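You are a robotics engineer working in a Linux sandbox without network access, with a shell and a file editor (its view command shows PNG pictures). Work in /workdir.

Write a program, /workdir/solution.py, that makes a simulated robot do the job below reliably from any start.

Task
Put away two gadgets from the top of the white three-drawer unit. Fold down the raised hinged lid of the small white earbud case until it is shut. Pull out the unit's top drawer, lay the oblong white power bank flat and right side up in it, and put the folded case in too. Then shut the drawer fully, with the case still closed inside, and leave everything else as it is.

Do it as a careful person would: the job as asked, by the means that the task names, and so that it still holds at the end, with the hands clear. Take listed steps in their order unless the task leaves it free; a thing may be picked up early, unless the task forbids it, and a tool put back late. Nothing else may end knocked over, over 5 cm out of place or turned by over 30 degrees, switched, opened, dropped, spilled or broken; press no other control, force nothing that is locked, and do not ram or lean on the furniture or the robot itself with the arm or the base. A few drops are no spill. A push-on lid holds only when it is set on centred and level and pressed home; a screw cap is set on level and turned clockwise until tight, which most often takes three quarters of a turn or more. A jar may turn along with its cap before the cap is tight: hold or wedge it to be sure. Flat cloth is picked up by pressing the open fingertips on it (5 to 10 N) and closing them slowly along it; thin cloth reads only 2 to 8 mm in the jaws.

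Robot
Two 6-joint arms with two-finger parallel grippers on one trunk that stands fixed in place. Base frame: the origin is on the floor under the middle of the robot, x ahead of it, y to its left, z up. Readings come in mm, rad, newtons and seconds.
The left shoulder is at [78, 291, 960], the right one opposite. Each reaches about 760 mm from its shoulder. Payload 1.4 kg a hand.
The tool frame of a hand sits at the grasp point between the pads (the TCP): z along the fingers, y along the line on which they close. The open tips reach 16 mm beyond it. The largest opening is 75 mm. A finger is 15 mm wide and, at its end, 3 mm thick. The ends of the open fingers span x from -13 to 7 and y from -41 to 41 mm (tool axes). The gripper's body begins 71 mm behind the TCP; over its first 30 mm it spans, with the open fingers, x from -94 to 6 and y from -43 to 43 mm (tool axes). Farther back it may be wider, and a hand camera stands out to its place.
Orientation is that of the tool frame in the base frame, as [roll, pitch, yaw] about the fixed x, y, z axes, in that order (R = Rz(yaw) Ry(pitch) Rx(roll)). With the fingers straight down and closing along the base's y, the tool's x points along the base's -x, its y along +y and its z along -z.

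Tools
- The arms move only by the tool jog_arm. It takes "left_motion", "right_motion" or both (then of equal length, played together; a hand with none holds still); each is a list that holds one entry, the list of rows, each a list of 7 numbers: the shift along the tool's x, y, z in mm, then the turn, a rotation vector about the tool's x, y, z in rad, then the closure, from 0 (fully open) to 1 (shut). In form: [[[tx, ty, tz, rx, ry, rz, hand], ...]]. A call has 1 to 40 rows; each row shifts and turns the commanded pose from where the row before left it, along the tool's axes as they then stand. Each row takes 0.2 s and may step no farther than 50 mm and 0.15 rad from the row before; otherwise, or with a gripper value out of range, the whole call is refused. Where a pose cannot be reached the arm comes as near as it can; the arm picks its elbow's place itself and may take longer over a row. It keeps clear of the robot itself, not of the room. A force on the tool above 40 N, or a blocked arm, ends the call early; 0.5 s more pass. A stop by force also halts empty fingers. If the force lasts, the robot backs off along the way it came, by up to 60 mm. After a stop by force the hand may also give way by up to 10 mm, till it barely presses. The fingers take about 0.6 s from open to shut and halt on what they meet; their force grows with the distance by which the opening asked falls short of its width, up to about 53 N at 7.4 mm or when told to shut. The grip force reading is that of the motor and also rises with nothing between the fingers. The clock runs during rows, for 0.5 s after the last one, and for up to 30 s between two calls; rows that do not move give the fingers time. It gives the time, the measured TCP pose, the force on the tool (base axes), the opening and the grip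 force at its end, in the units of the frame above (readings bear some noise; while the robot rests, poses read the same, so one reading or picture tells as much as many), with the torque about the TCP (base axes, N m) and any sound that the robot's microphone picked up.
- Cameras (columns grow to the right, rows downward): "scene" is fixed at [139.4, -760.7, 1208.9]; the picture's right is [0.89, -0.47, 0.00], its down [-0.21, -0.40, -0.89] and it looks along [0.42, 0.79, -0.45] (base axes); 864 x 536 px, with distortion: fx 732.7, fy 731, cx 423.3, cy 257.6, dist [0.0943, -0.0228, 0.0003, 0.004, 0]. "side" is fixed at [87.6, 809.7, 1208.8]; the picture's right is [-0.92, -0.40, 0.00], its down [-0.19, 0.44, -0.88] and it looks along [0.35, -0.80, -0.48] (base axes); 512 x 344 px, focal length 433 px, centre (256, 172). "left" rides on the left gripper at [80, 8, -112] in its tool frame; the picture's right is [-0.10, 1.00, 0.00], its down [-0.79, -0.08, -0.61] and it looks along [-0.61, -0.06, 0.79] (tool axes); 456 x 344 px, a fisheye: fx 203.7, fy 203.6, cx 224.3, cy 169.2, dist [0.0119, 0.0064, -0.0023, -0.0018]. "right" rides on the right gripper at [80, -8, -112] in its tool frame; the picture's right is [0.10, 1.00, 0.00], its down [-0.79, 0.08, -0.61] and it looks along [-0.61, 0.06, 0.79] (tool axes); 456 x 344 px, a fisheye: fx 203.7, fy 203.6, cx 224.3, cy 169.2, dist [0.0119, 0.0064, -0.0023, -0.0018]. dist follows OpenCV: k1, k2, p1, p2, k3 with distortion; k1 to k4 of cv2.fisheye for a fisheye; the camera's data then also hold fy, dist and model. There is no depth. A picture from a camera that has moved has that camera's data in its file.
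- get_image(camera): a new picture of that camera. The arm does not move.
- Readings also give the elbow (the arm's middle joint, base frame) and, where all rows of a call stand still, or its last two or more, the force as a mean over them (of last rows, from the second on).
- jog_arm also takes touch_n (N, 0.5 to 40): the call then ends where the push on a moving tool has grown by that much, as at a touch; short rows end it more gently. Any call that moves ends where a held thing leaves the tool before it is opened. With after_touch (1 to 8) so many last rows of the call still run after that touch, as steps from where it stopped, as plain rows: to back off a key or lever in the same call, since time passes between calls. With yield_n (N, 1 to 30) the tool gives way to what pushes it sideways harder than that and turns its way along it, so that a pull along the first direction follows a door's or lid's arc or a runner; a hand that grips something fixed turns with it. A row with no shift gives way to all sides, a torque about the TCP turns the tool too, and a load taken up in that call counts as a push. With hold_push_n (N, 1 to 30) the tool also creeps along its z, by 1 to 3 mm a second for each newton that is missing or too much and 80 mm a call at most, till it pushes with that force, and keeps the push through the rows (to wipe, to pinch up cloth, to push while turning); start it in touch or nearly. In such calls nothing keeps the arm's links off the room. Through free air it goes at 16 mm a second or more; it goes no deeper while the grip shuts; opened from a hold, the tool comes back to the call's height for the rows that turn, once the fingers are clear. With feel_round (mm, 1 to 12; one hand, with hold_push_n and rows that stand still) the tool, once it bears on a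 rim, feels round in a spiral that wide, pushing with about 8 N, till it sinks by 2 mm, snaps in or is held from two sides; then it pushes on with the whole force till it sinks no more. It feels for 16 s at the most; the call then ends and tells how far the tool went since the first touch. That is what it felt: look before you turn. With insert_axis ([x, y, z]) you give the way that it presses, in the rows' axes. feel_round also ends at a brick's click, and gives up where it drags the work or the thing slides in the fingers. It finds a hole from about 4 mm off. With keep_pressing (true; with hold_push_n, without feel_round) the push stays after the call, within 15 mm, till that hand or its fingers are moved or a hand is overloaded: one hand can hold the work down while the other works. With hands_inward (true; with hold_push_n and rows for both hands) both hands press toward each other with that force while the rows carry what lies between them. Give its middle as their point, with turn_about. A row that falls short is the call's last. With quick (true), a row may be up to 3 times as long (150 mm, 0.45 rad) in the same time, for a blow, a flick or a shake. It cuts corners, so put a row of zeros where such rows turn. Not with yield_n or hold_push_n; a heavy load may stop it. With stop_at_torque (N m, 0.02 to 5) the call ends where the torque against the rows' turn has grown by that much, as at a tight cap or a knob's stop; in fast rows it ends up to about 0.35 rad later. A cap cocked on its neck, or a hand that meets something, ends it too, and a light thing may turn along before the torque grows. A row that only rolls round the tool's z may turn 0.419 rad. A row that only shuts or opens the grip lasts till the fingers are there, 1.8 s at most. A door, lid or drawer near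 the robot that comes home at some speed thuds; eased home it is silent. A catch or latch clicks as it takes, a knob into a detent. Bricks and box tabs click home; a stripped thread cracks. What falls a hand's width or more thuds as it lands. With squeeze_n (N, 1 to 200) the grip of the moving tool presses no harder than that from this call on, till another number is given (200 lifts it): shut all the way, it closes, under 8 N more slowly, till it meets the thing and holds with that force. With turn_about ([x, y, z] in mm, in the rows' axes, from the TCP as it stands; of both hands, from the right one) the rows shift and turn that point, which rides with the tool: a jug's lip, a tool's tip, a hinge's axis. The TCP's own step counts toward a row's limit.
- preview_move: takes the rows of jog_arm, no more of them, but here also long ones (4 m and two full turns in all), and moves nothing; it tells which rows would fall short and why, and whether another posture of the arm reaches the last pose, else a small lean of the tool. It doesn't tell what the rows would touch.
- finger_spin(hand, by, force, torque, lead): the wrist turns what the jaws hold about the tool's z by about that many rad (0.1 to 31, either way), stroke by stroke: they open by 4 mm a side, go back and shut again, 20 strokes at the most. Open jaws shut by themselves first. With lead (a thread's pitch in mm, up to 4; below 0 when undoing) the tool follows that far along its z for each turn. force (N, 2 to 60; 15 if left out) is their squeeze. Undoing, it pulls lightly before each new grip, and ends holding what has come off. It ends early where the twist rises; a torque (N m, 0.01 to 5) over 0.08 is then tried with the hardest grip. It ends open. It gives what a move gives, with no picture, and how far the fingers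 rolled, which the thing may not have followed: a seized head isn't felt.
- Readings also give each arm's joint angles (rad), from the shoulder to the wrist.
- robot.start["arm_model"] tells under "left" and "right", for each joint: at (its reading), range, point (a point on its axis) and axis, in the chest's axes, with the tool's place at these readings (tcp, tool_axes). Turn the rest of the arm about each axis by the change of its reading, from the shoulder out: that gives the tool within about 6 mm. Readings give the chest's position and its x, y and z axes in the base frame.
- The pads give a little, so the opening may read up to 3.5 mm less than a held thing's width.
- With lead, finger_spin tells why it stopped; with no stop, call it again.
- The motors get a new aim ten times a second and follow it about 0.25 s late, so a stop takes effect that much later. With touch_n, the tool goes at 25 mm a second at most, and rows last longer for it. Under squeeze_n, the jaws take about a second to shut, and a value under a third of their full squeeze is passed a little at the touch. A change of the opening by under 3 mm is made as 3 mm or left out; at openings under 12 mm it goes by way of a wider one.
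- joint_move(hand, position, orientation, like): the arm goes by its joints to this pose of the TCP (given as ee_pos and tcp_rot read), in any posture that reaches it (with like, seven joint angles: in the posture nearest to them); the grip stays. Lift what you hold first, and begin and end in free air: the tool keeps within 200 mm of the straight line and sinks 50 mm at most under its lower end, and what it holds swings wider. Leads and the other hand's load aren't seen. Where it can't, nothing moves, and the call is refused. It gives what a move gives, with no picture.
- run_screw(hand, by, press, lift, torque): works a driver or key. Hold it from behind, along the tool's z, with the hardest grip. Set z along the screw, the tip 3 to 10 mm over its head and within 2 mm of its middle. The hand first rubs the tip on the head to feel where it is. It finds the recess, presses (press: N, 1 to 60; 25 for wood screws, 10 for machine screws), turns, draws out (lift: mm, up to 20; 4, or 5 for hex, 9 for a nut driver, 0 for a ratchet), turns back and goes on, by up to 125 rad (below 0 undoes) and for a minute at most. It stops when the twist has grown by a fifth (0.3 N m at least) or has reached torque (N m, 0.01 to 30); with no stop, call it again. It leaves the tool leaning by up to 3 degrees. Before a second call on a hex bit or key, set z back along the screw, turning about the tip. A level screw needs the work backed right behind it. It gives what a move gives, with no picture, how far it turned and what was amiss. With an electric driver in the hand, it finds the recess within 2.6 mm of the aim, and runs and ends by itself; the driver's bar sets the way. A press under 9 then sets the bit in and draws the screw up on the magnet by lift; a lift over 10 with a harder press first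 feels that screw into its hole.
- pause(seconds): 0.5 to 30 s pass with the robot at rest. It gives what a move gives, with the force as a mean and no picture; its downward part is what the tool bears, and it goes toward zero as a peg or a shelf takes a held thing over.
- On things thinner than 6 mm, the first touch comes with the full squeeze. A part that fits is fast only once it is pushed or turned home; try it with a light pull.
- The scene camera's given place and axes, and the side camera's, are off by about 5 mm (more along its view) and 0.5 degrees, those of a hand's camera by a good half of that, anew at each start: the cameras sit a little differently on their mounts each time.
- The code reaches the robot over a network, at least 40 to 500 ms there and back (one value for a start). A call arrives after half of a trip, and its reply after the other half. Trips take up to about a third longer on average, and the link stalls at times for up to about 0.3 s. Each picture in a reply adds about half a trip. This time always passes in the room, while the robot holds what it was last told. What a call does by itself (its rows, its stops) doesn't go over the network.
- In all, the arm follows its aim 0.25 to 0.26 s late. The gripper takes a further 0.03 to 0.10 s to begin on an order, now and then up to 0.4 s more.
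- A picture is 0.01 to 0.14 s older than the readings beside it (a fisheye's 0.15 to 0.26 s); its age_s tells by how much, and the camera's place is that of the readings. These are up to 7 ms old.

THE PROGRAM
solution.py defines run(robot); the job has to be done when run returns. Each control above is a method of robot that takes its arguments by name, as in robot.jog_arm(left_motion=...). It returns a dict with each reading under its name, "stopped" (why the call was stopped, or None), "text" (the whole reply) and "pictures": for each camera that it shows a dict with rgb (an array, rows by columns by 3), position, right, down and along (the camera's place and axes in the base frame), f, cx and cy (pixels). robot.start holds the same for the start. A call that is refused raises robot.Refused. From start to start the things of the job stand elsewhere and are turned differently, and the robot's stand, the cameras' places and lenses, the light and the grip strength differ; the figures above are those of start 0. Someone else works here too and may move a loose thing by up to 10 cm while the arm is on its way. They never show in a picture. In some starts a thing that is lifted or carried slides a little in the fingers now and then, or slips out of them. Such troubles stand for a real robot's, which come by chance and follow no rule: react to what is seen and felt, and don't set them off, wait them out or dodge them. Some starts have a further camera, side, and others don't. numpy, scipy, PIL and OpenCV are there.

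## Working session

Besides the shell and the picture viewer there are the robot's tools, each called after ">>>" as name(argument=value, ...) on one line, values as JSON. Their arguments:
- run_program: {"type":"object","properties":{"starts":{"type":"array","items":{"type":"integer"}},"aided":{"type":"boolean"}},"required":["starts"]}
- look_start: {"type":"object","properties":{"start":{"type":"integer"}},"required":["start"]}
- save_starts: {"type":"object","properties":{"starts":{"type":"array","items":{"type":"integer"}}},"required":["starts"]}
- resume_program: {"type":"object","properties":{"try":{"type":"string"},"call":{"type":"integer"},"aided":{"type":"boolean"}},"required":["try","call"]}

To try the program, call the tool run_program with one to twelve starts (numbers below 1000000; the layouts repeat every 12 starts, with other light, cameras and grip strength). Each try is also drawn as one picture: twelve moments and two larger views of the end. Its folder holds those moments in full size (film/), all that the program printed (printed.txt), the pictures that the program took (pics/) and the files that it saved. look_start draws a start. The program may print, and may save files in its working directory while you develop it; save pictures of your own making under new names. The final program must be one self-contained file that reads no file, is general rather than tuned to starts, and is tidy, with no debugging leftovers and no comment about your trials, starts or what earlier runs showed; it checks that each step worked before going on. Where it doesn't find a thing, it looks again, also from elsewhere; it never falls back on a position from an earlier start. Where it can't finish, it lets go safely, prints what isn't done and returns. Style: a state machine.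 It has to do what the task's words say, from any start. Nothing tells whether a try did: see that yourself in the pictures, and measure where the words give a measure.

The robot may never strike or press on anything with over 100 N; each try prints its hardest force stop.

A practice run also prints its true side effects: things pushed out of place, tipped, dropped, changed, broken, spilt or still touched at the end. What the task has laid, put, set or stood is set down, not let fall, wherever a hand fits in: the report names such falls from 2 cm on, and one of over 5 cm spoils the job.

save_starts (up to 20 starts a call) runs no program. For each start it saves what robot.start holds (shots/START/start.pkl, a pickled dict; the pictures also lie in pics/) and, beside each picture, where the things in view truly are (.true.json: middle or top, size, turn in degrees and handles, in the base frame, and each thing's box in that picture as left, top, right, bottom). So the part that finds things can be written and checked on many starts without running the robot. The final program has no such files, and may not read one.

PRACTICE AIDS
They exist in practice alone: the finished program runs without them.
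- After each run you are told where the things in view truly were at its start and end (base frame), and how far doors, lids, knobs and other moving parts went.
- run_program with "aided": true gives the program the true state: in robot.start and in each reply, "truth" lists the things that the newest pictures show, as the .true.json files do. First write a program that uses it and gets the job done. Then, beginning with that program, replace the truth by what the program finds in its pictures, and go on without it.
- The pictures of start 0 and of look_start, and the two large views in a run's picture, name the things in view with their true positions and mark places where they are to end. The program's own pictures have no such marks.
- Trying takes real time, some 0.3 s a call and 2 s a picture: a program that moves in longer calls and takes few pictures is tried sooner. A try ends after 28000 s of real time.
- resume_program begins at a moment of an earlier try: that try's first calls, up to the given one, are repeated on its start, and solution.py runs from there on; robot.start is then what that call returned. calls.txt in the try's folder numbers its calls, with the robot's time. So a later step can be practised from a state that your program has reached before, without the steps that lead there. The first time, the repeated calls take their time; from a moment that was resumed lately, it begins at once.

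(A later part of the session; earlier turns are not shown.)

>>> run_program(starts=[7,8,9,17], aided=true)

```text
start 7: the program ran to its end; ended at 307 s after 153 calls; force stops 0; side effects: none; picture: runs/008_start7/film.png
truly, at the start (base frame, mm): earbud case lid middle [619.0, -40.0, 741.0], turned to 100.0 degrees (shut 0.0, open 100.0); white unit top drawer middle [625.0, 31.0, 531.0], slid to 12.0 (shut 0.0, open 240.0); white power bank middle [600.0, 80.0, 707.0], turned -90.0 degrees; white unit top drawer top [688.0, 35.0, 464.0], turned -87.0 degrees; earbud case middle [590.0, -40.0, 709.0], turned -90.0 degrees; microphone cable middle [362.0, -268.0, 1264.0]; microphone arm lower link middle [671.0, -211.0, 990.0], turned to -0.0 degrees (shut -10.0, open 25.0); microphone arm swivel middle [665.0, -209.0, 788.0], turned to 0.0 degrees (shut -50.0, open 35.0)
truly, at the end (base frame, mm): earbud case lid middle [678.0, 97.0, 485.0], turned to -0.0 degrees (shut 0.0, open 100.0); white unit top drawer middle [637.0, 32.0, 531.0], slid to -0.0 (shut 0.0, open 240.0); white power bank middle [651.0, 10.0, 471.0], turned -72.0 degrees; white unit top drawer top [700.0, 36.0, 464.0], turned -87.0 degrees; earbud case middle [678.0, 97.0, 473.0], turned -26.0 degrees; microphone cable middle [362.0, -268.0, 1264.0]; microphone arm lower link middle [671.0, -211.0, 990.0], turned to -0.0 degrees (shut -10.0, open 25.0); microphone arm swivel middle [665.0, -209.0, 788.0], turned to 0.0 degrees (shut -50.0, open 35.0)
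truly, parts that move: earbud case lid turns from 0 (shut) to 100 (open) degrees: 100 at the start, -0 to 100 on the way, -0 at the end; white unit top drawer slides from 0 (shut) to 240 (open) mm: 12 at the start, -0 to 215.4 on the way, -0 at the end; microphone arm lower link turns from -10 (shut) to 25 (open) degrees: -0 at the start, -0 to -0 on the way, -0 at the end; microphone arm swivel turns from -50 (shut) to 35 (open) degrees: 0 at the start, 0 to 0 on the way, 0 at the end; audio interface monitor knob turns from 0 (shut) to 270 (open) degrees: 180 at the start, 180 to 180 on the way, 180 at the end; audio interface gain knob turns from 0 (shut) to 270 (open) degrees: 0 at the start, 0 to 0 on the way, 0 at the end; white unit middle drawer slides from 0 (shut) to 240 (open) mm: 0 at the start, 0 to 0 on the way, 0 at the end; white unit bottom drawer slides from 0 (shut) to 240 (open) mm: 0 at the start, 0 to 0 on the way, 0 at the end

start 8: the program ran to its end; ended at 283 s after 150 calls; force stops 0; side effects: none; picture: runs/008_start8/film.png
truly, at the start (base frame, mm): earbud case lid middle [619.0, -40.0, 741.0], turned to 100.0 degrees (shut 0.0, open 100.0); white unit top drawer middle [625.0, 31.0, 531.0], slid to 12.0 (shut 0.0, open 240.0); white power bank middle [600.0, 80.0, 707.0], turned -90.0 degrees; white unit top drawer top [688.0, 35.0, 464.0], turned -87.0 degrees; earbud case middle [590.0, -40.0, 709.0], turned -90.0 degrees; microphone arm lower link middle [671.0, -211.0, 990.0], turned to -0.0 degrees (shut -10.0, open 25.0); microphone arm swivel middle [665.0, -209.0, 788.0], turned to 0.0 degrees (shut -50.0, open 35.0)
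truly, at the end (base frame, mm): earbud case lid middle [672.0, 92.0, 485.0], turned to -0.0 degrees (shut 0.0, open 100.0); white unit top drawer middle [637.0, 32.0, 531.0], slid to -0.0 (shut 0.0, open 240.0); white power bank middle [648.0, 6.0, 471.0], turned -73.0 degrees; white unit top drawer top [700.0, 36.0, 464.0], turned -87.0 degrees; earbud case middle [672.0, 92.0, 473.0], turned -26.0 degrees; microphone arm lower link middle [671.0, -211.0, 990.0], turned to -0.0 degrees (shut -10.0, open 25.0); microphone arm swivel middle [665.0, -209.0, 788.0], turned to 0.0 degrees (shut -50.0, open 35.0)
truly, parts that move: earbud case lid turns from 0 (shut) to 100 (open) degrees: 100 at the start, -0 to 100 on the way, -0 at the end; white unit top drawer slides from 0 (shut) to 240 (open) mm: 12 at the start, -0 to 204.1 on the way, -0 at the end; microphone arm lower link turns from -10 (shut) to 25 (open) degrees: -0 at the start, -0 to -0 on the way, -0 at the end; microphone arm swivel turns from -50 (shut) to 35 (open) degrees: 0 at the start, 0 to 0 on the way, 0 at the end; audio interface monitor knob turns from 0 (shut) to 270 (open) degrees: 180 at the start, 180 to 180 on the way, 180 at the end; audio interface gain knob turns from 0 (shut) to 270 (open) degrees: 0 at the start, 0 to 0 on the way, 0 at the end; white unit middle drawer slides from 0 (shut) to 240 (open) mm: 0 at the start, 0 to 0 on the way, 0 at the end; white unit bottom drawer slides from 0 (shut) to 240 (open) mm: 0 at the start, 0 to 0 on the way, 0 at the end

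start 9: the program ran to its end; ended at 303 s after 149 calls; force stops 0; side effects: none; picture: runs/008_start9/film.png
truly, at the start (base frame, mm): earbud case lid middle [619.0, -40.0, 741.0], turned to 100.0 degrees (shut 0.0, open 100.0); white unit top drawer middle [625.0, 31.0, 531.0], slid to 12.0 (shut 0.0, open 240.0); white power bank middle [600.0, 80.0, 707.0], turned -90.0 degrees; white unit top drawer top [688.0, 35.0, 464.0], turned -87.0 degrees; earbud case middle [590.0, -40.0, 709.0], turned -90.0 degrees; microphone cable middle [362.0, -268.0, 1264.0]; microphone arm lower link middle [671.0, -211.0, 990.0], turned to -0.0 degrees (shut -10.0, open 25.0); microphone arm swivel middle [665.0, -209.0, 788.0], turned to 0.0 degrees (shut -50.0, open 35.0)
truly, at the end (base frame, mm): earbud case lid middle [677.0, 95.0, 485.0], turned to -0.0 degrees (shut 0.0, open 100.0); white unit top drawer middle [637.0, 32.0, 531.0], slid to -0.0 (shut 0.0, open 240.0); white power bank middle [654.0, 5.0, 471.0], turned -72.0 degrees; white unit top drawer top [700.0, 36.0, 464.0], turned -87.0 degrees; earbud case middle [677.0, 95.0, 473.0], turned -26.0 degrees; microphone cable middle [362.0, -268.0, 1264.0]; microphone arm lower link middle [671.0, -211.0, 990.0], turned to -0.0 degrees (shut -10.0, open 25.0); microphone arm swivel middle [665.0, -209.0, 788.0], turned to 0.0 degrees (shut -50.0, open 35.0)
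truly, parts that move: earbud case lid turns from 0 (shut) to 100 (open) degrees: 100 at the start, -0 to 100 on the way, -0 at the end; white unit top drawer slides from 0 (shut) to 240 (open) mm: 12 at the start, -0 to 214.5 on the way, -0 at the end; microphone arm lower link turns from -10 (shut) to 25 (open) degrees: -0 at the start, -0 to -0 on the way, -0 at the end; microphone arm swivel turns from -50 (shut) to 35 (open) degrees: 0 at the start, 0 to 0 on the way, 0 at the end; audio interface dim key slides from 0 (shut) to 2 (open) mm: -0 at the start, -0 to -0 on the way, -0 at the end; audio interface low cut key slides from 0 (shut) to 2 (open) mm: -0 at the start, -0 to -0 on the way, -0 at the end; audio interface mute key slides from 0 (shut) to 2 (open) mm: -0 at the start, -0 to -0 on the way, -0 at the end; audio interface phantom key slides from 0 (shut) to 2 (open) mm: -0 at the start, -0 to -0 on the way, -0 at the end

start 17: the program ran to its end; ended at 436 s after 206 calls; force stops 0; side effects: none; picture: runs/008_start17/film.png
truly, at the start (base frame, mm): earbud case lid middle [569.0, -40.0, 741.0], turned to 100.0 degrees (shut 0.0, open 100.0); white unit top drawer middle [575.0, 31.0, 531.0], slid to 12.0 (shut 0.0, open 240.0); white power bank middle [550.0, 80.0, 707.0], turned -90.0 degrees; white unit top drawer top [638.0, 35.0, 464.0], turned -87.0 degrees; earbud case middle [540.0, -40.0, 709.0], turned -90.0 degrees; microphone arm swivel middle [615.0, -209.0, 788.0], turned to 0.0 degrees (shut -50.0, open 35.0); microphone arm lower link middle [626.0, -210.0, 990.0], turned to 1.4 degrees (shut -10.0, open 25.0); white gaming headset middle [685.0, -99.0, 783.0], turned -90.0 degrees; microphone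 cable to the interface middle [722.0, -243.0, 758.0]; headphone plug middle [684.0, -426.0, 765.0], turned -88.0 degrees
truly, at the end (base frame, mm): earbud case lid middle [615.0, -85.0, 485.0], turned to -0.0 degrees (shut 0.0, open 100.0); white unit top drawer middle [587.0, 32.0, 531.0], slid to -0.0 (shut 0.0, open 240.0); white power bank middle [605.0, 35.0, 471.0], turned -72.0 degrees; white unit top drawer top [650.0, 36.0, 464.0], turned -87.0 degrees; earbud case middle [615.0, -85.0, 473.0], turned -179.0 degrees; microphone arm lower link middle [626.0, -210.0, 990.0], turned to 1.4 degrees (shut -10.0, open 25.0); microphone arm swivel middle [615.0, -209.0, 788.0], turned to 0.0 degrees (shut -50.0, open 35.0); headphone plug middle [684.0, -426.0, 765.0], turned -88.0 degrees
truly, parts that move: earbud case lid turns from 0 (shut) to 100 (open) degrees: 100 at the start, -0 to 100 on the way, -0 at the end; white unit top drawer slides from 0 (shut) to 240 (open) mm: 12 at the start, -0 to 225.4 on the way, -0 at the end; microphone arm swivel turns from -50 (shut) to 35 (open) degrees: 0 at the start, 0 to 0 on the way, 0 at the end; microphone arm lower link turns from -10 (shut) to 25 (open) degrees: 1.4 at the start, 1.4 to 1.4 on the way, 1.4 at the end; audio interface monitor knob turns from 0 (shut) to 270 (open) degrees: 180 at the start, 180 to 180 on the way, 180 at the end; audio interface gain knob turns from 0 (shut) to 270 (open) degrees: 0 at the start, 0 to 0 on the way, 0 at the end; white unit middle drawer slides from 0 (shut) to 240 (open) mm: 0 at the start, 0 to 0 on the way, 0 at the end; metronome winding key turns from 0 (shut) to 360 (open) degrees: 0 at the start, 0 to 0 on the way, 0 at the end
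PICK: the power bank is not where it was
```

```bash
cd /workdir; grep -v ' look#' runs/008_start17/log.txt | cut -c1-150; for s in 7 8 9; do grep -E 'held|UNSEEN|!!' runs/008_start$s/log.txt | cut -c1-120; done
```

```text
FIND_UNIT #0 t=0
   !! 1 3.1 thud None
SURVEY #1 t=3.1
   seen bank 40/0 [ 63.6  49.6 700. ] -3 0 true [ 64.1  50.3 700. ] -4 0 
   seen case 37/7 [ 46.5 -69.6 699.5] -4 96 true [ 46.8 -68.9 700. ] -4 0 100.0
FOLD_LID #6 t=7.0
  plan right [ 82.5 -72.1 768.5] yaw -4 lean 35 cant 0
   seen case 16/0 [ 51.3 -70.8 700.4] -4 92 true [ 46.8 -68.9 700. ] -4 0 100.0
   seen case 24/0 [ 45.8 -70.1 699.9] -4 103 true [ 46.8 -68.9 700. ] -4 0 100.0
  entered #14 t=33.3 miss [-1.9 -1.8 -1.9] F [-3.5, -2.0, 1.8] op 18.2 q3 1.02
   !! 15 38.0 thud None
SURVEY #17 t=41.8
   seen bank 38/0 [ 63.5  50.  700.1] -3 0 true [ 64.1  50.3 700. ] -4 0 
   seen case 31/0 [ 44.9 -67.8 701.6] -3 0 true [ 45.8 -67.8 700. ] -4 0 -0.0
OPEN_DRAWER #23 t=47.1
  plan left [-47.6  10.  584.6] yaw -90 lean -10 cant 20 -> [-205.6   10.   584.6] yaw -90 lean -10 cant 15 170
  entered #36 t=84.1 miss [-0.2 -1.4  0.5] F [-3.6, 4.4, 3.4] op 24.1 q3 1.04
  gripped #37 t=86.4 [-42.6  14.1 571. ] F [-3.2, 0.8, 2.5] op 9.2 q3 1.03
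  pressed False #41 t=96.4 [-200.1   14.7  571. ] F [4.5, -4.3, -4.4] op 9.2 q3 1.56
SURVEY #47 t=104.8
   seen bank 30/0 [ 63.6  50.3 700.1] -3 0 true [ 64.1  50.3 700. ] -4 0 
   seen case 59/4 [ 46.  -67.9 701.1] -3 0 true [ 45.8 -67.8 700. ] -4 0 -0.0
OPEN_DRAWER #53 t=113.7
  plan left [-169.8   10.   649.4] yaw -90 lean 0 cant 0 -> [-236.5   10.   649.4] yaw -90 lean 0 cant 0 230.0
  entered #62 t=140.7 miss [-0.6  0.1  1. ] F [-1.9, 3.5, 2.4] op 24.1 q3 1.63
  gripped #63 t=143.0 [-171.5   11.9  633.2] F [-0.8, 2.7, 2.4] op 10.9 q3 1.63
  pressed False #66 t=149.2 [-232.3   11.2  634.3] F [4.1, -0.8, -3.0] op 11.6 q3 1.83
SURVEY #72 t=157.8
   seen bank 29/0 [ 63.5  50.3 699.9] -3 0 true [ 64.1  50.3 700. ] -4 0 
   seen case 59/0 [ 45.8 -68.  700.9] -4 0 true [ 45.8 -67.8 700. ] -4 0 -0.0
PICK #78 t=166.4
  plan left [ 63.8  54.8 718.8] yaw -93 lean 30 cant -0 -> [-112.8    4.4  482.9] yaw -75 lean 30 cant 0
   seen bank 26/1 [ 62.7  48.8 698.9] -4 0 true [ 64.1  50.3 700. ] -4 0 
   UNSEEN bank 2/0 [ 81.4  80.1 699.9] -9 0 true [ 86.4 105.  700. ] -8 0 
>>> PICK: the power bank is not where it was
RECOVER #85 t=184.7
SURVEY #89 t=191.5
   UNSEEN bank 0/0 [ 75.1  39.7 699.8] -58 0 true [ 86.4 105.  700. ] -8 0 
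   seen bank 25/8 [ 86.5 104.5 700.4] -8 0 true [ 86.4 105.  700. ] -8 0 
   seen case 59/0 [ 45.6 -67.9 701.1] -3 0 true [ 45.8 -67.8 700. ] -4 0 -0.0
PICK #94 t=196.8
  plan left [ 86.7 109.  719.3] yaw -92 lean 30 cant 0 -> [-113.     4.4  482.9] yaw -75 lean 30 cant 0
   seen bank 26/0 [ 85.  103.2 698.7] -9 0 true [ 86.4 105.  700. ] -8 0 
   seen bank 25/1 [ 84.6 100.5 699.3] -9 0 true [ 86.4 105.  700. ] -8 0 
  entered #102 t=220.8 miss [-0.6 -1.   0.9] F [-0.7, 1.6, 2.1] op 63.0 q3 0.87
  gripped #103 t=223.2 [ 85.   98.6 703.6] F [-6.3, 1.6, 2.7] op 34.6 q3 0.86
LAY #103 t=223.2
   held [ 81.7  99.  737.1] -3 op 34.6 true [ 83.3 103.2 736. ] -4 1 
   held [-112.7    3.3  741.4] 15 op 34.6 true [-111.8    7.9  742. ] 14 1 
   held [-116.9    2.6  486. ] 15 op 34.3 true [-114.8    8.1  484. ] 14 3 
  pressed True #115 t=246.9 [-109.4   -1.8  468.8] F [-2.3, 1.3, 6.6] op 34.3 q3 1.54
SURVEY #119 t=254.1
   seen bank 63/6 [-109.2    2.2  463.5] 14 0 true [-109.2    2.7  464. ] 14 0 
   seen case 58/1 [ 45.5 -68.1 701.1] -4 0 true [ 45.8 -67.8 700. ] -4 0 -0.0
PICK #125 t=263.2
  plan left [ 39.7 -67.7 719.5] yaw -4 lean 35 cant 0 -> [-111.9 -114.1  482.4] yaw -90 lean 35 cant 0
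   seen case 21/0 [ 46.8 -68.3 699.9] -4 0 true [ 45.8 -67.8 700. ] -4 0 -0.0
   seen case 17/0 [ 45.7 -67.7 700.3] -4 0 true [ 45.8 -67.8 700. ] -4 0 -0.0
  entered #134 t=284.0 miss [ 0.2 -0.2 -0.2] F [-3.8, 3.3, 1.9] op 74.9 q3 0.97
  gripped #135 t=285.8 [ 48.2 -69.3 702.8] F [-0.8, 0.2, 0.0] op 59.7 q3 0.98
LAY #135 t=285.8
   held [ 45.4 -66.8 736.7] -4 op 59.7 true [ 42.9 -66.7 736. ] -4 1 -0.0
   held [-111.3 -118.2  740.1] -89 op 59.7 true [-111.1 -111.3  740. ] -90 1 -0.0
   held [-113.6 -118.5  486.6] -90 op 59.7 true [-111.2 -112.3  485. ] -90 3 0.0
  pressed True #147 t=311.6 [-109.3 -123.9  469.2] F [-3.4, 4.6, 7.9] op 59.7 q3 0.99
SURVEY #151 t=318.5
   seen bank 60/0 [-109.1    2.1  463.5] 14 0 true [-109.2    2.7  464. ] 14 0 
   seen case 37/7 [-106.2 -120.2  463.8] -93 0 true [-105.6 -118.7  464. ] -92 0 -0.0
SHUT_DRAWER #157 t=327.9
  plan left [-229.9   10.   649.4] yaw -90 lean 0 cant 0 -> [-126.5   10.   649.4] yaw -90 lean 0 cant 0 120
  entered #166 t=352.3 miss [-1.5  1.1  0.1] F [-1.5, 4.0, 4.3] op 23.8 q3 1.82
  gripped #167 t=354.7 [-232.3   13.8  633.2] F [-1.2, 1.5, 1.4] op 10.9 q3 1.81
SURVEY #174 t=367.4
SHUT_DRAWER #178 t=376.0
  plan left [-168.2   10.   584.6] yaw -90 lean -5 cant 20 -> [-35.6  10.  584.6] yaw -90 lean -5 cant 20 0
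  entered #187 t=396.7 miss [-0.  -0.5  0.4] F [-1.6, 2.3, 3.1] op 24.1 q3 1.63
  gripped #188 t=399.0 [-162.    14.4  570.1] F [-0.3, 0.3, 2.7] op 9.2 q3 1.62
   !! 192 408.5 thud None
  pressed True #195 t=413.5 [-28.   16.3 569.3] F [-10.0, 2.2, 7.5] op 9.2 q3 1.03
SURVEY #201 t=422.7
FINISH #205 t=432.0
   !! 1 3.7 thud None
   !! 15 35.9 thud None
   UNSEEN case 12/7 [ 46.3 -70.1 700.8] -4 0 true [ 45.8 -68.8 700. ] -4 0 -0.0
   UNSEEN case 6/4 [  2.9 159.2 700.2] -1 0 true [ 45.8 -68.8 700. ] -4 0 -0.0
   held [ 57.8  49.  732.2] 15 op 34.6 true [ 58.3  54.6 732. ] 14 2 
   held [-108.8  -25.2  737.4] 15 op 34.6 true [-108.4  -18.3  737. ] 14 2 
   held [-112.2  -26.8  485.3] 15 op 34.6 true [-110.5  -19.2  486. ] 14 2 
   held [ 39.2 -70.2 732.2] -3 op 59.5 true [ 39.6 -70.5 730. ] -2 1 -0.0
   held [-84.2  55.8 740.3] 60 op 59.5 true [-81.   53.1 737. ] 60 1 -0.0
   held [-85.6  59.1 486.7] 60 op 59.5 true [-79.8  57.1 484. ] 60 1 0.0
   !! 139 282.7 thud None
   !! 1 3.2 thud None
   !! 16 35.9 thud None
   held [ 58.3  47.6 733.3] 9 op 34.7 true [ 59.2  52.6 733. ] 8 2 
   held [-101.6  -25.3  736.8] 15 op 34.7 true [-102.5  -19.7  736. ] 14 2 
   held [-104.4  -25.7  485.2] 15 op 34.7 true [-102.5  -18.7  485. ] 14 1 
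   held [ 41.8 -68.8 736.3] -4 op 59.8 true [ 41.7 -69.6 736. ] -4 1 0.0
   held [-78.6  56.2 738.6] 60 op 59.8 true [-76.1  51.8 737. ] 60 1 -0.0
   held [-79.9  60.4 487.4] 60 op 59.8 true [-74.9  54.8 485. ] 60 1 0.0
   !! 1 3.1 thud None
   !! 15 37.6 thud None
   held [ 58.   48.4 733.4] 15 op 34.6 true [ 59.2  52.6 733. ] 16 2 
   held [-109.1  -25.2  737.2] 15 op 34.6 true [-108.6  -21.3  737. ] 16 2 
   held [-111.7  -27.   482.8] 15 op 34.6 true [-108.6  -21.3  483. ] 16 2 
   held [ 42.  -70.5 736. ] -4 op 59.6 true [ 40.6 -70.5 735. ] -4 1 -0.0
   held [-85.6  55.1 741.1] 59 op 59.6 true [-83.1  51.2 739. ] 60 2 -0.0
   held [-86.4  57.8 486.1] 60 op 59.6 true [-79.9  55.1 483. ] 62 1 0.0
```

>>> run_program(starts=[10,11,12,13,14,15,16,18], aided=true)

```text
start 10: the program ran to its end; ended at 281 s after 153 calls; force stops 0; side effects: none; picture: runs/009_start10/film.png
truly, at the start (base frame, mm): earbud case lid middle [619.0, -40.0, 741.0], turned to 100.0 degrees (shut 0.0, open 100.0); white unit top drawer middle [625.0, 31.0, 531.0], slid to 12.0 (shut 0.0, open 240.0); white power bank middle [600.0, 80.0, 707.0], turned -90.0 degrees; white unit top drawer top [688.0, 35.0, 464.0], turned -87.0 degrees; earbud case middle [590.0, -40.0, 709.0], turned -90.0 degrees; microphone cable middle [362.0, -268.0, 1264.0]; microphone arm lower link middle [671.0, -211.0, 990.0], turned to -0.0 degrees (shut -10.0, open 25.0); microphone arm swivel middle [665.0, -209.0, 788.0], turned to 0.0 degrees (shut -50.0, open 35.0)
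truly, at the end (base frame, mm): earbud case lid middle [659.0, -84.0, 485.0], turned to -0.0 degrees (shut 0.0, open 100.0); white unit top drawer middle [637.0, 32.0, 531.0], slid to 0.3 (shut 0.0, open 240.0); white power bank middle [653.0, 5.0, 471.0], turned -72.0 degrees; earbud case middle [659.0, -84.0, 473.0], turned -177.0 degrees; microphone cable middle [362.0, -268.0, 1264.0]; microphone arm lower link middle [671.0, -211.0, 990.0], turned to -0.0 degrees (shut -10.0, open 25.0); microphone arm swivel middle [665.0, -209.0, 788.0], turned to 0.0 degrees (shut -50.0, open 35.0)
truly, parts that move: earbud case lid turns from 0 (shut) to 100 (open) degrees: 100 at the start, -0 to 100 on the way, -0 at the end; white unit top drawer slides from 0 (shut) to 240 (open) mm: 12 at the start, -0 to 212 on the way, 0.3 at the end; microphone arm lower link turns from -10 (shut) to 25 (open) degrees: -0 at the start, -0 to -0 on the way, -0 at the end; microphone arm swivel turns from -50 (shut) to 35 (open) degrees: 0 at the start, 0 to 0 on the way, 0 at the end; audio interface dim key slides from 0 (shut) to 2 (open) mm: -0 at the start, -0 to -0 on the way, -0 at the end; audio interface low cut key slides from 0 (shut) to 2 (open) mm: -0 at the start, -0 to -0 on the way, -0 at the end; audio interface mute key slides from 0 (shut) to 2 (open) mm: -0 at the start, -0 to -0 on the way, -0 at the end; audio interface phantom key slides from 0 (shut) to 2 (open) mm: -0 at the start, -0 to -0 on the way, -0 at the end

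start 11: the program ran to its end; ended at 304 s after 166 calls; force stops 0; side effects: none; picture: runs/009_start11/film.png
truly, at the start (base frame, mm): earbud case lid middle [619.0, -40.0, 741.0], turned to 100.0 degrees (shut 0.0, open 100.0); white unit top drawer middle [625.0, 31.0, 531.0], slid to 12.0 (shut 0.0, open 240.0); white power bank middle [600.0, 80.0, 707.0], turned -90.0 degrees; white unit top drawer top [688.0, 35.0, 464.0], turned -87.0 degrees; earbud case middle [590.0, -40.0, 709.0], turned -90.0 degrees; microphone cable middle [362.0, -268.0, 1264.0]; microphone arm lower link middle [671.0, -211.0, 990.0], turned to -0.0 degrees (shut -10.0, open 25.0); microphone arm swivel middle [665.0, -209.0, 788.0], turned to 0.0 degrees (shut -50.0, open 35.0)
truly, at the end (base frame, mm): earbud case lid middle [677.0, 99.0, 485.0], turned to -0.0 degrees (shut 0.0, open 100.0); white unit top drawer middle [637.0, 32.0, 531.0], slid to -0.0 (shut 0.0, open 240.0); white power bank middle [652.0, 2.0, 471.0], turned -72.0 degrees; white unit top drawer top [700.0, 36.0, 464.0], turned -87.0 degrees; microphone cable middle [362.0, -268.0, 1264.0]; microphone arm lower link middle [671.0, -211.0, 990.0], turned to -0.0 degrees (shut -10.0, open 25.0); microphone arm swivel middle [665.0, -209.0, 788.0], turned to 0.0 degrees (shut -50.0, open 35.0)
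truly, parts that move: earbud case lid turns from 0 (shut) to 100 (open) degrees: 100 at the start, -0 to 100 on the way, -0 at the end; white unit top drawer slides from 0 (shut) to 240 (open) mm: 12 at the start, -0 to 215.1 on the way, -0 at the end; microphone arm lower link turns from -10 (shut) to 25 (open) degrees: -0 at the start, -0 to -0 on the way, -0 at the end; microphone arm swivel turns from -50 (shut) to 35 (open) degrees: 0 at the start, 0 to 0 on the way, 0 at the end; audio interface dim key slides from 0 (shut) to 2 (open) mm: -0 at the start, -0 to -0 on the way, -0 at the end; audio interface low cut key slides from 0 (shut) to 2 (open) mm: -0 at the start, -0 to -0 on the way, -0 at the end; audio interface mute key slides from 0 (shut) to 2 (open) mm: -0 at the start, -0 to -0 on the way, -0 at the end; audio interface phantom key slides from 0 (shut) to 2 (open) mm: -0 at the start, -0 to -0 on the way, -0 at the end
LAY: the left arm was stopped: stopped in row 8 (left hand): the held thing left the tool; the commanded pose is now the measured one

start 12: the program ran to its end; ended at 310 s after 154 calls; force stops 1, the hardest at 40 N; side effects: none; picture: runs/009_start12/film.png
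truly, at the start (base frame, mm): earbud case lid middle [619.0, -40.0, 741.0], turned to 100.0 degrees (shut 0.0, open 100.0); white unit top drawer middle [625.0, 31.0, 531.0], slid to 12.0 (shut 0.0, open 240.0); white power bank middle [600.0, 80.0, 707.0], turned -90.0 degrees; white unit top drawer top [688.0, 35.0, 464.0], turned -87.0 degrees; earbud case middle [590.0, -40.0, 709.0], turned -90.0 degrees; microphone cable middle [362.0, -268.0, 1264.0]; microphone arm lower link middle [671.0, -211.0, 990.0], turned to -0.0 degrees (shut -10.0, open 25.0); microphone arm swivel middle [665.0, -209.0, 788.0], turned to 0.0 degrees (shut -50.0, open 35.0)
truly, at the end (base frame, mm): earbud case lid middle [672.0, 94.0, 485.0], turned to -0.0 degrees (shut 0.0, open 100.0); white unit top drawer middle [637.0, 32.0, 531.0], slid to -0.0 (shut 0.0, open 240.0); white power bank middle [646.0, 9.0, 471.0], turned -72.0 degrees; white unit top drawer top [700.0, 36.0, 464.0], turned -87.0 degrees; earbud case middle [672.0, 94.0, 473.0], turned -26.0 degrees; microphone cable middle [362.0, -268.0, 1264.0]; microphone arm lower link middle [671.0, -211.0, 990.0], turned to -0.0 degrees (shut -10.0, open 25.0); microphone arm swivel middle [665.0, -209.0, 788.0], turned to 0.0 degrees (shut -50.0, open 35.0)
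truly, parts that move: earbud case lid turns from 0 (shut) to 100 (open) degrees: 100 at the start, -0 to 100 on the way, -0 at the end; white unit top drawer slides from 0 (shut) to 240 (open) mm: 12 at the start, -0 to 201.5 on the way, -0 at the end; microphone arm lower link turns from -10 (shut) to 25 (open) degrees: -0 at the start, -0 to -0 on the way, -0 at the end; microphone arm swivel turns from -50 (shut) to 35 (open) degrees: 0 at the start, 0 to 0 on the way, 0 at the end; audio interface dim key slides from 0 (shut) to 2 (open) mm: -0 at the start, -0 to -0 on the way, -0 at the end; audio interface monitor knob turns from 0 (shut) to 270 (open) degrees: 180 at the start, 180 to 180 on the way, 180 at the end; audio interface gain knob turns from 0 (shut) to 270 (open) degrees: 0 at the start, 0 to 0 on the way, 0 at the end; white unit middle drawer slides from 0 (shut) to 240 (open) mm: 0 at the start, 0 to 0 on the way, 0 at the end
SURVEY: the right arm was stopped: stopped in row 4 (right hand): the force on the tool passed its limit at 40 N (the readings are from after the stop); the commanded pose is now the measured one

start 13: the program ran to its end; ended at 248 s after 148 calls; force stops 0; side effects: none; picture: runs/009_start13/film.png
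truly, at the start (base frame, mm): earbud case lid middle [619.0, 10.0, 741.0], turned to 100.0 degrees (shut 0.0, open 100.0); white unit top drawer middle [625.0, 81.0, 531.0], slid to 12.0 (shut 0.0, open 240.0); white power bank middle [600.0, 130.0, 707.0], turned -90.0 degrees; white unit top drawer top [688.0, 85.0, 464.0], turned -87.0 degrees; earbud case middle [590.0, 10.0, 709.0], turned -90.0 degrees; microphone cable middle [362.0, -218.0, 1264.0]; microphone arm lower link middle [671.0, -161.0, 990.0], turned to -0.0 degrees (shut -10.0, open 25.0); microphone arm swivel middle [665.0, -159.0, 788.0], turned to 0.0 degrees (shut -50.0, open 35.0)
truly, at the end (base frame, mm): earbud case lid middle [589.0, 10.0, 721.0], turned to -0.0 degrees (shut 0.0, open 100.0); white unit top drawer middle [425.0, 69.0, 531.0], slid to 212.4 (shut 0.0, open 240.0); white power bank middle [669.0, 193.0, 707.0], turned -92.0 degrees; white unit top drawer top [488.0, 73.0, 464.0], turned -87.0 degrees; earbud case middle [589.0, 10.0, 709.0], turned -91.0 degrees; microphone cable middle [362.0, -218.0, 1264.0]; microphone arm lower link middle [671.0, -161.0, 990.0], turned to -0.0 degrees (shut -10.0, open 25.0); microphone arm swivel middle [665.0, -159.0, 788.0], turned to 0.0 degrees (shut -50.0, open 35.0)
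truly, parts that move: earbud case lid turns from 0 (shut) to 100 (open) degrees: 100 at the start, -0 to 100 on the way, -0 at the end; white unit top drawer slides from 0 (shut) to 240 (open) mm: 12 at the start, 12 to 213.3 on the way, 212.4 at the end; microphone arm lower link turns from -10 (shut) to 25 (open) degrees: -0 at the start, -0 to -0 on the way, -0 at the end; microphone arm swivel turns from -50 (shut) to 35 (open) degrees: 0 at the start, 0 to 0 on the way, 0 at the end; audio interface monitor knob turns from 0 (shut) to 270 (open) degrees: 180 at the start, 180 to 180 on the way, 180 at the end; audio interface gain knob turns from 0 (shut) to 270 (open) degrees: 0 at the start, 0 to 0 on the way, 0 at the end; white unit middle drawer slides from 0 (shut) to 240 (open) mm: 0 at the start, 0 to 0 on the way, 0 at the end
PICK: the power bank is not where it was
PICK: no arm can take the power bank to the drawer
PICK: no arm can take the power bank to the drawer
PICK: no arm can take the power bank to the drawer
PICK: no arm can take the power bank to the drawer
PICK: no arm can take the power bank to the drawer
PICK: no arm can take the power bank to the drawer
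PICK: no arm can take the power bank to the drawer
PICK: no arm can take the power bank to the drawer
PICK: no arm can take the power bank to the drawer
PICK: no arm can take the power bank to the drawer
PICK: no arm can take the power bank to the drawer
Not done: laying the power bank in the drawer, laying the earbud case in the drawer, shutting the drawer fully.

start 14: the program ran to its end; ended at 314 s after 162 calls; force stops 0; side effects: none; picture: runs/009_start14/film.png
truly, at the start (base frame, mm): earbud case lid middle [619.0, -40.0, 741.0], turned to 100.0 degrees (shut 0.0, open 100.0); white unit top drawer middle [625.0, 31.0, 531.0], slid to 12.0 (shut 0.0, open 240.0); white power bank middle [600.0, 80.0, 707.0], turned -90.0 degrees; white unit top drawer top [688.0, 35.0, 464.0], turned -87.0 degrees; earbud case middle [590.0, -40.0, 709.0], turned -90.0 degrees; microphone arm lower link middle [671.0, -211.0, 990.0], turned to -0.0 degrees (shut -10.0, open 25.0); microphone arm swivel middle [665.0, -209.0, 788.0], turned to 0.0 degrees (shut -50.0, open 35.0); microphone cable middle [362.0, -268.0, 1264.0]; white gaming headset middle [735.0, -99.0, 783.0], turned -90.0 degrees; microphone cable to the interface middle [772.0, -243.0, 758.0]
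truly, at the end (base frame, mm): earbud case lid middle [675.0, 96.0, 485.0], turned to -0.0 degrees (shut 0.0, open 100.0); white unit top drawer middle [637.0, 32.0, 531.0], slid to -0.0 (shut 0.0, open 240.0); white power bank middle [655.0, -1.0, 471.0], turned -73.0 degrees; white unit top drawer top [700.0, 36.0, 464.0], turned -87.0 degrees; earbud case middle [675.0, 96.0, 473.0], turned -26.0 degrees; microphone cable middle [362.0, -268.0, 1264.0]; microphone arm lower link middle [671.0, -211.0, 990.0], turned to -0.0 degrees (shut -10.0, open 25.0); microphone arm swivel middle [665.0, -209.0, 788.0], turned to 0.0 degrees (shut -50.0, open 35.0)
truly, parts that move: earbud case lid turns from 0 (shut) to 100 (open) degrees: 100 at the start, -0 to 100 on the way, -0 at the end; white unit top drawer slides from 0 (shut) to 240 (open) mm: 12 at the start, -0 to 215.1 on the way, -0 at the end; microphone arm lower link turns from -10 (shut) to 25 (open) degrees: -0 at the start, -0 to -0 on the way, -0 at the end; microphone arm swivel turns from -50 (shut) to 35 (open) degrees: 0 at the start, 0 to 0 on the way, 0 at the end; audio interface monitor knob turns from 0 (shut) to 270 (open) degrees: 180 at the start, 180 to 180 on the way, 180 at the end; audio interface gain knob turns from 0 (shut) to 270 (open) degrees: 0 at the start, 0 to 0 on the way, 0 at the end; white unit middle drawer slides from 0 (shut) to 240 (open) mm: 0 at the start, 0 to 0 on the way, 0 at the end; white unit bottom drawer slides from 0 (shut) to 240 (open) mm: 0 at the start, 0 to 0 on the way, 0 at the end

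start 15: the program ran to its end; ended at 456 s after 250 calls; force stops 0; side effects: none; picture: runs/009_start15/film.png
truly, at the start (base frame, mm): earbud case lid middle [619.0, -40.0, 741.0], turned to 100.0 degrees (shut 0.0, open 100.0); white unit top drawer middle [625.0, 31.0, 531.0], slid to 12.0 (shut 0.0, open 240.0); white power bank middle [600.0, 80.0, 707.0], turned -90.0 degrees; white unit top drawer top [688.0, 35.0, 464.0], turned -87.0 degrees; earbud case middle [590.0, -40.0, 709.0], turned -90.0 degrees; microphone cable middle [362.0, -268.0, 1264.0]; microphone arm lower link middle [671.0, -211.0, 990.0], turned to -0.0 degrees (shut -10.0, open 25.0); microphone arm swivel middle [665.0, -209.0, 788.0], turned to 0.0 degrees (shut -50.0, open 35.0); headset cable middle [768.0, 83.0, 705.0]
truly, at the end (base frame, mm): earbud case lid middle [588.0, -39.0, 721.0], turned to -0.0 degrees (shut 0.0, open 100.0); white unit top drawer middle [427.0, 19.0, 531.0], slid to 211.3 (shut 0.0, open 240.0); white power bank middle [654.0, 101.0, 707.0], turned -98.0 degrees; white unit top drawer top [489.0, 23.0, 464.0], turned -87.0 degrees; earbud case middle [588.0, -39.0, 709.0], turned -90.0 degrees; microphone cable middle [362.0, -268.0, 1264.0]; microphone arm lower link middle [671.0, -211.0, 990.0], turned to -0.0 degrees (shut -10.0, open 25.0); microphone arm swivel middle [665.0, -209.0, 788.0], turned to 0.0 degrees (shut -50.0, open 35.0)
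truly, parts that move: earbud case lid turns from 0 (shut) to 100 (open) degrees: 100 at the start, -0 to 100 on the way, -0 at the end; white unit top drawer slides from 0 (shut) to 240 (open) mm: 12 at the start, 12 to 213.2 on the way, 211.3 at the end; microphone arm lower link turns from -10 (shut) to 25 (open) degrees: -0 at the start, -0 to -0 on the way, -0 at the end; microphone arm swivel turns from -50 (shut) to 35 (open) degrees: 0 at the start, 0 to 0 on the way, 0 at the end; audio interface dim key slides from 0 (shut) to 2 (open) mm: -0 at the start, -0 to -0 on the way, -0 at the end; audio interface low cut key slides from 0 (shut) to 2 (open) mm: -0 at the start, -0 to -0 on the way, -0 at the end; audio interface mute key slides from 0 (shut) to 2 (open) mm: -0 at the start, -0 to -0 on the way, -0 at the end; audio interface phantom key slides from 0 (shut) to 2 (open) mm: -0 at the start, -0 to -0 on the way, -0 at the end
FOLD_LID: the right hand does not get to its place
PICK: the power bank is not where it was
PICK: no arm can take the power bank to the drawer
PICK: no arm can take the power bank to the drawer
PICK: no arm can take the power bank to the drawer
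PICK: no arm can take the power bank to the drawer
PICK: no arm can take the power bank to the drawer
PICK: no arm can take the power bank to the drawer
PICK: no arm can take the power bank to the drawer
PICK: no arm can take the power bank to the drawer
PICK: no arm can take the power bank to the drawer
PICK: no arm can take the power bank to the drawer
PICK: no arm can take the power bank to the drawer
Not done: laying the power bank in the drawer, laying the earbud case in the drawer, shutting the drawer fully.

start 16: the program ran to its end; ended at 269 s after 149 calls; force stops 0; side effects: none; picture: runs/009_start16/film.png
truly, at the start (base frame, mm): earbud case lid middle [619.0, -40.0, 741.0], turned to 100.0 degrees (shut 0.0, open 100.0); white unit top drawer middle [625.0, 31.0, 531.0], slid to 12.0 (shut 0.0, open 240.0); white power bank middle [600.0, 80.0, 707.0], turned -90.0 degrees; white unit top drawer top [688.0, 35.0, 464.0], turned -87.0 degrees; earbud case middle [590.0, -40.0, 709.0], turned -90.0 degrees; microphone arm lower link middle [671.0, -211.0, 990.0], turned to -0.0 degrees (shut -10.0, open 25.0); microphone arm swivel middle [665.0, -209.0, 788.0], turned to 0.0 degrees (shut -50.0, open 35.0); microphone cable middle [362.0, -268.0, 1264.0]; white gaming headset middle [735.0, -99.0, 783.0], turned -90.0 degrees; microphone cable to the interface middle [772.0, -243.0, 758.0]
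truly, at the end (base frame, mm): earbud case lid middle [679.0, -83.0, 485.0], turned to -0.0 degrees (shut 0.0, open 100.0); white unit top drawer middle [637.0, 32.0, 531.0], slid to -0.0 (shut 0.0, open 240.0); white power bank middle [651.0, 6.0, 471.0], turned -86.0 degrees; white unit top drawer top [700.0, 36.0, 464.0], turned -87.0 degrees; microphone cable middle [362.0, -268.0, 1264.0]; microphone arm lower link middle [671.0, -211.0, 990.0], turned to -0.0 degrees (shut -10.0, open 25.0); microphone arm swivel middle [665.0, -209.0, 788.0], turned to 0.0 degrees (shut -50.0, open 35.0)
truly, parts that move: earbud case lid turns from 0 (shut) to 100 (open) degrees: 100 at the start, -0 to 100 on the way, -0 at the end; white unit top drawer slides from 0 (shut) to 240 (open) mm: 12 at the start, -0 to 212.7 on the way, -0 at the end; microphone arm lower link turns from -10 (shut) to 25 (open) degrees: -0 at the start, -0 to -0 on the way, -0 at the end; microphone arm swivel turns from -50 (shut) to 35 (open) degrees: 0 at the start, 0 to 0 on the way, 0 at the end; audio interface monitor knob turns from 0 (shut) to 270 (open) degrees: 180 at the start, 180 to 180 on the way, 180 at the end; audio interface gain knob turns from 0 (shut) to 270 (open) degrees: 0 at the start, 0 to 0 on the way, 0 at the end; white unit middle drawer slides from 0 (shut) to 240 (open) mm: 0 at the start, 0 to 0 on the way, 0 at the end; white unit bottom drawer slides from 0 (shut) to 240 (open) mm: 0 at the start, 0 to 0 on the way, 0 at the end

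start 18: the program ran to its end; ended at 268 s after 146 calls; force stops 0; side effects: none; picture: runs/009_start18/film.png
truly, at the start (base frame, mm): earbud case lid middle [619.0, -40.0, 741.0], turned to 100.0 degrees (shut 0.0, open 100.0); white unit top drawer middle [625.0, 31.0, 531.0], slid to 12.0 (shut 0.0, open 240.0); white power bank middle [600.0, 80.0, 707.0], turned -90.0 degrees; white unit top drawer top [688.0, 35.0, 464.0], turned -87.0 degrees; earbud case middle [590.0, -40.0, 709.0], turned -90.0 degrees; microphone arm lower link middle [671.0, -211.0, 990.0], turned to -0.0 degrees (shut -10.0, open 25.0); microphone arm swivel middle [665.0, -209.0, 788.0], turned to 0.0 degrees (shut -50.0, open 35.0)
truly, at the end (base frame, mm): earbud case lid middle [671.0, 96.0, 485.0], turned to -0.0 degrees (shut 0.0, open 100.0); white unit top drawer middle [637.0, 32.0, 531.0], slid to -0.0 (shut 0.0, open 240.0); white power bank middle [647.0, 8.0, 471.0], turned -73.0 degrees; white unit top drawer top [700.0, 36.0, 464.0], turned -87.0 degrees; earbud case middle [671.0, 96.0, 473.0], turned -26.0 degrees; microphone arm lower link middle [671.0, -211.0, 990.0], turned to -0.0 degrees (shut -10.0, open 25.0); microphone arm swivel middle [665.0, -209.0, 788.0], turned to 0.0 degrees (shut -50.0, open 35.0)
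truly, parts that move: earbud case lid turns from 0 (shut) to 100 (open) degrees: 100 at the start, -0 to 100 on the way, -0 at the end; white unit top drawer slides from 0 (shut) to 240 (open) mm: 12 at the start, -0 to 204.7 on the way, -0 at the end; microphone arm lower link turns from -10 (shut) to 25 (open) degrees: -0 at the start, -0 to -0 on the way, -0 at the end; microphone arm swivel turns from -50 (shut) to 35 (open) degrees: 0 at the start, 0 to 0 on the way, 0 at the end; audio interface mute key slides from 0 (shut) to 2 (open) mm: -0 at the start, -0 to -0 on the way, -0 at the end; audio interface mono key slides from 0 (shut) to 2 (open) mm: -0 at the start, -0 to -0 on the way, -0 at the end; audio interface pad slides from 0 (shut) to 2 (open) mm: -0 at the start, -0 to -0 on the way, -0 at the end; audio interface monitor knob turns from 0 (shut) to 270 (open) degrees: 180 at the start, 180 to 180 on the way, 180 at the end
```

```bash
cd /workdir; ls; ls runs | tail -30; wc -l src/*.py dev/*.py; cat dev/build.sh
```

```text
dev
pics
runs
shots
solution.py
src
start0
view
003_start0
004_start0
005_start0
006_start0
007_start1
007_start2
007_start3
007_start4
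007_start5
007_start6
008_start17
008_start7
008_start8
008_start9
009_start10
009_start11
009_start12
009_start13
009_start14
009_start15
009_start16
009_start18
   143 src/a_geo.py
   106 src/b_edges.py
   185 src/c_view.py
   222 src/d_arm.py
    36 src/e_gadget.py
   137 src/f_plan.py
   142 src/g_eyes.py
   306 src/h_job.py
    57 dev/aided_tail.py
    72 dev/ba.py
    10 dev/core.py
    13 dev/crops.py
     4 dev/ed.py
    86 dev/edges.py
    18 dev/ex1.py
    21 dev/ex2.py
    24 dev/exbase.py
    43 dev/exbase2.py
   145 dev/exvis.py
    41 dev/fing.py
    36 dev/kin.py
    33 dev/lib.py
    10 dev/over.py
    14 dev/sheet.py
    11 dev/t1.py
    15 dev/t2.py
    24 dev/t3.py
    13 dev/t4.py
    11 dev/t5.py
    34 dev/t6.py
    43 dev/t_edge.py
    23 dev/t_edge2.py
    25 dev/t_find.py
    21 dev/t_lag.py
    11 dev/t_log.py
    10 dev/t_look.py
    12 dev/t_open.py
    17 dev/t_plan.py
    22 dev/t_shape.py
    77 dev/t_sweep.py
    12 dev/t_unit.py
    14 dev/t_x.py
    73 dev/tail.py
    16 dev/test_core.py
    25 dev/vis.py
  2413 total
#!/bin/bash
cd /workdir; cat src/*.py > solution.py; [ -n "$1" ] && cat dev/$1.py >> solution.py; python3 -c "import ast;ast.parse(open('solution.py').read())"; wc -l solution.py
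```

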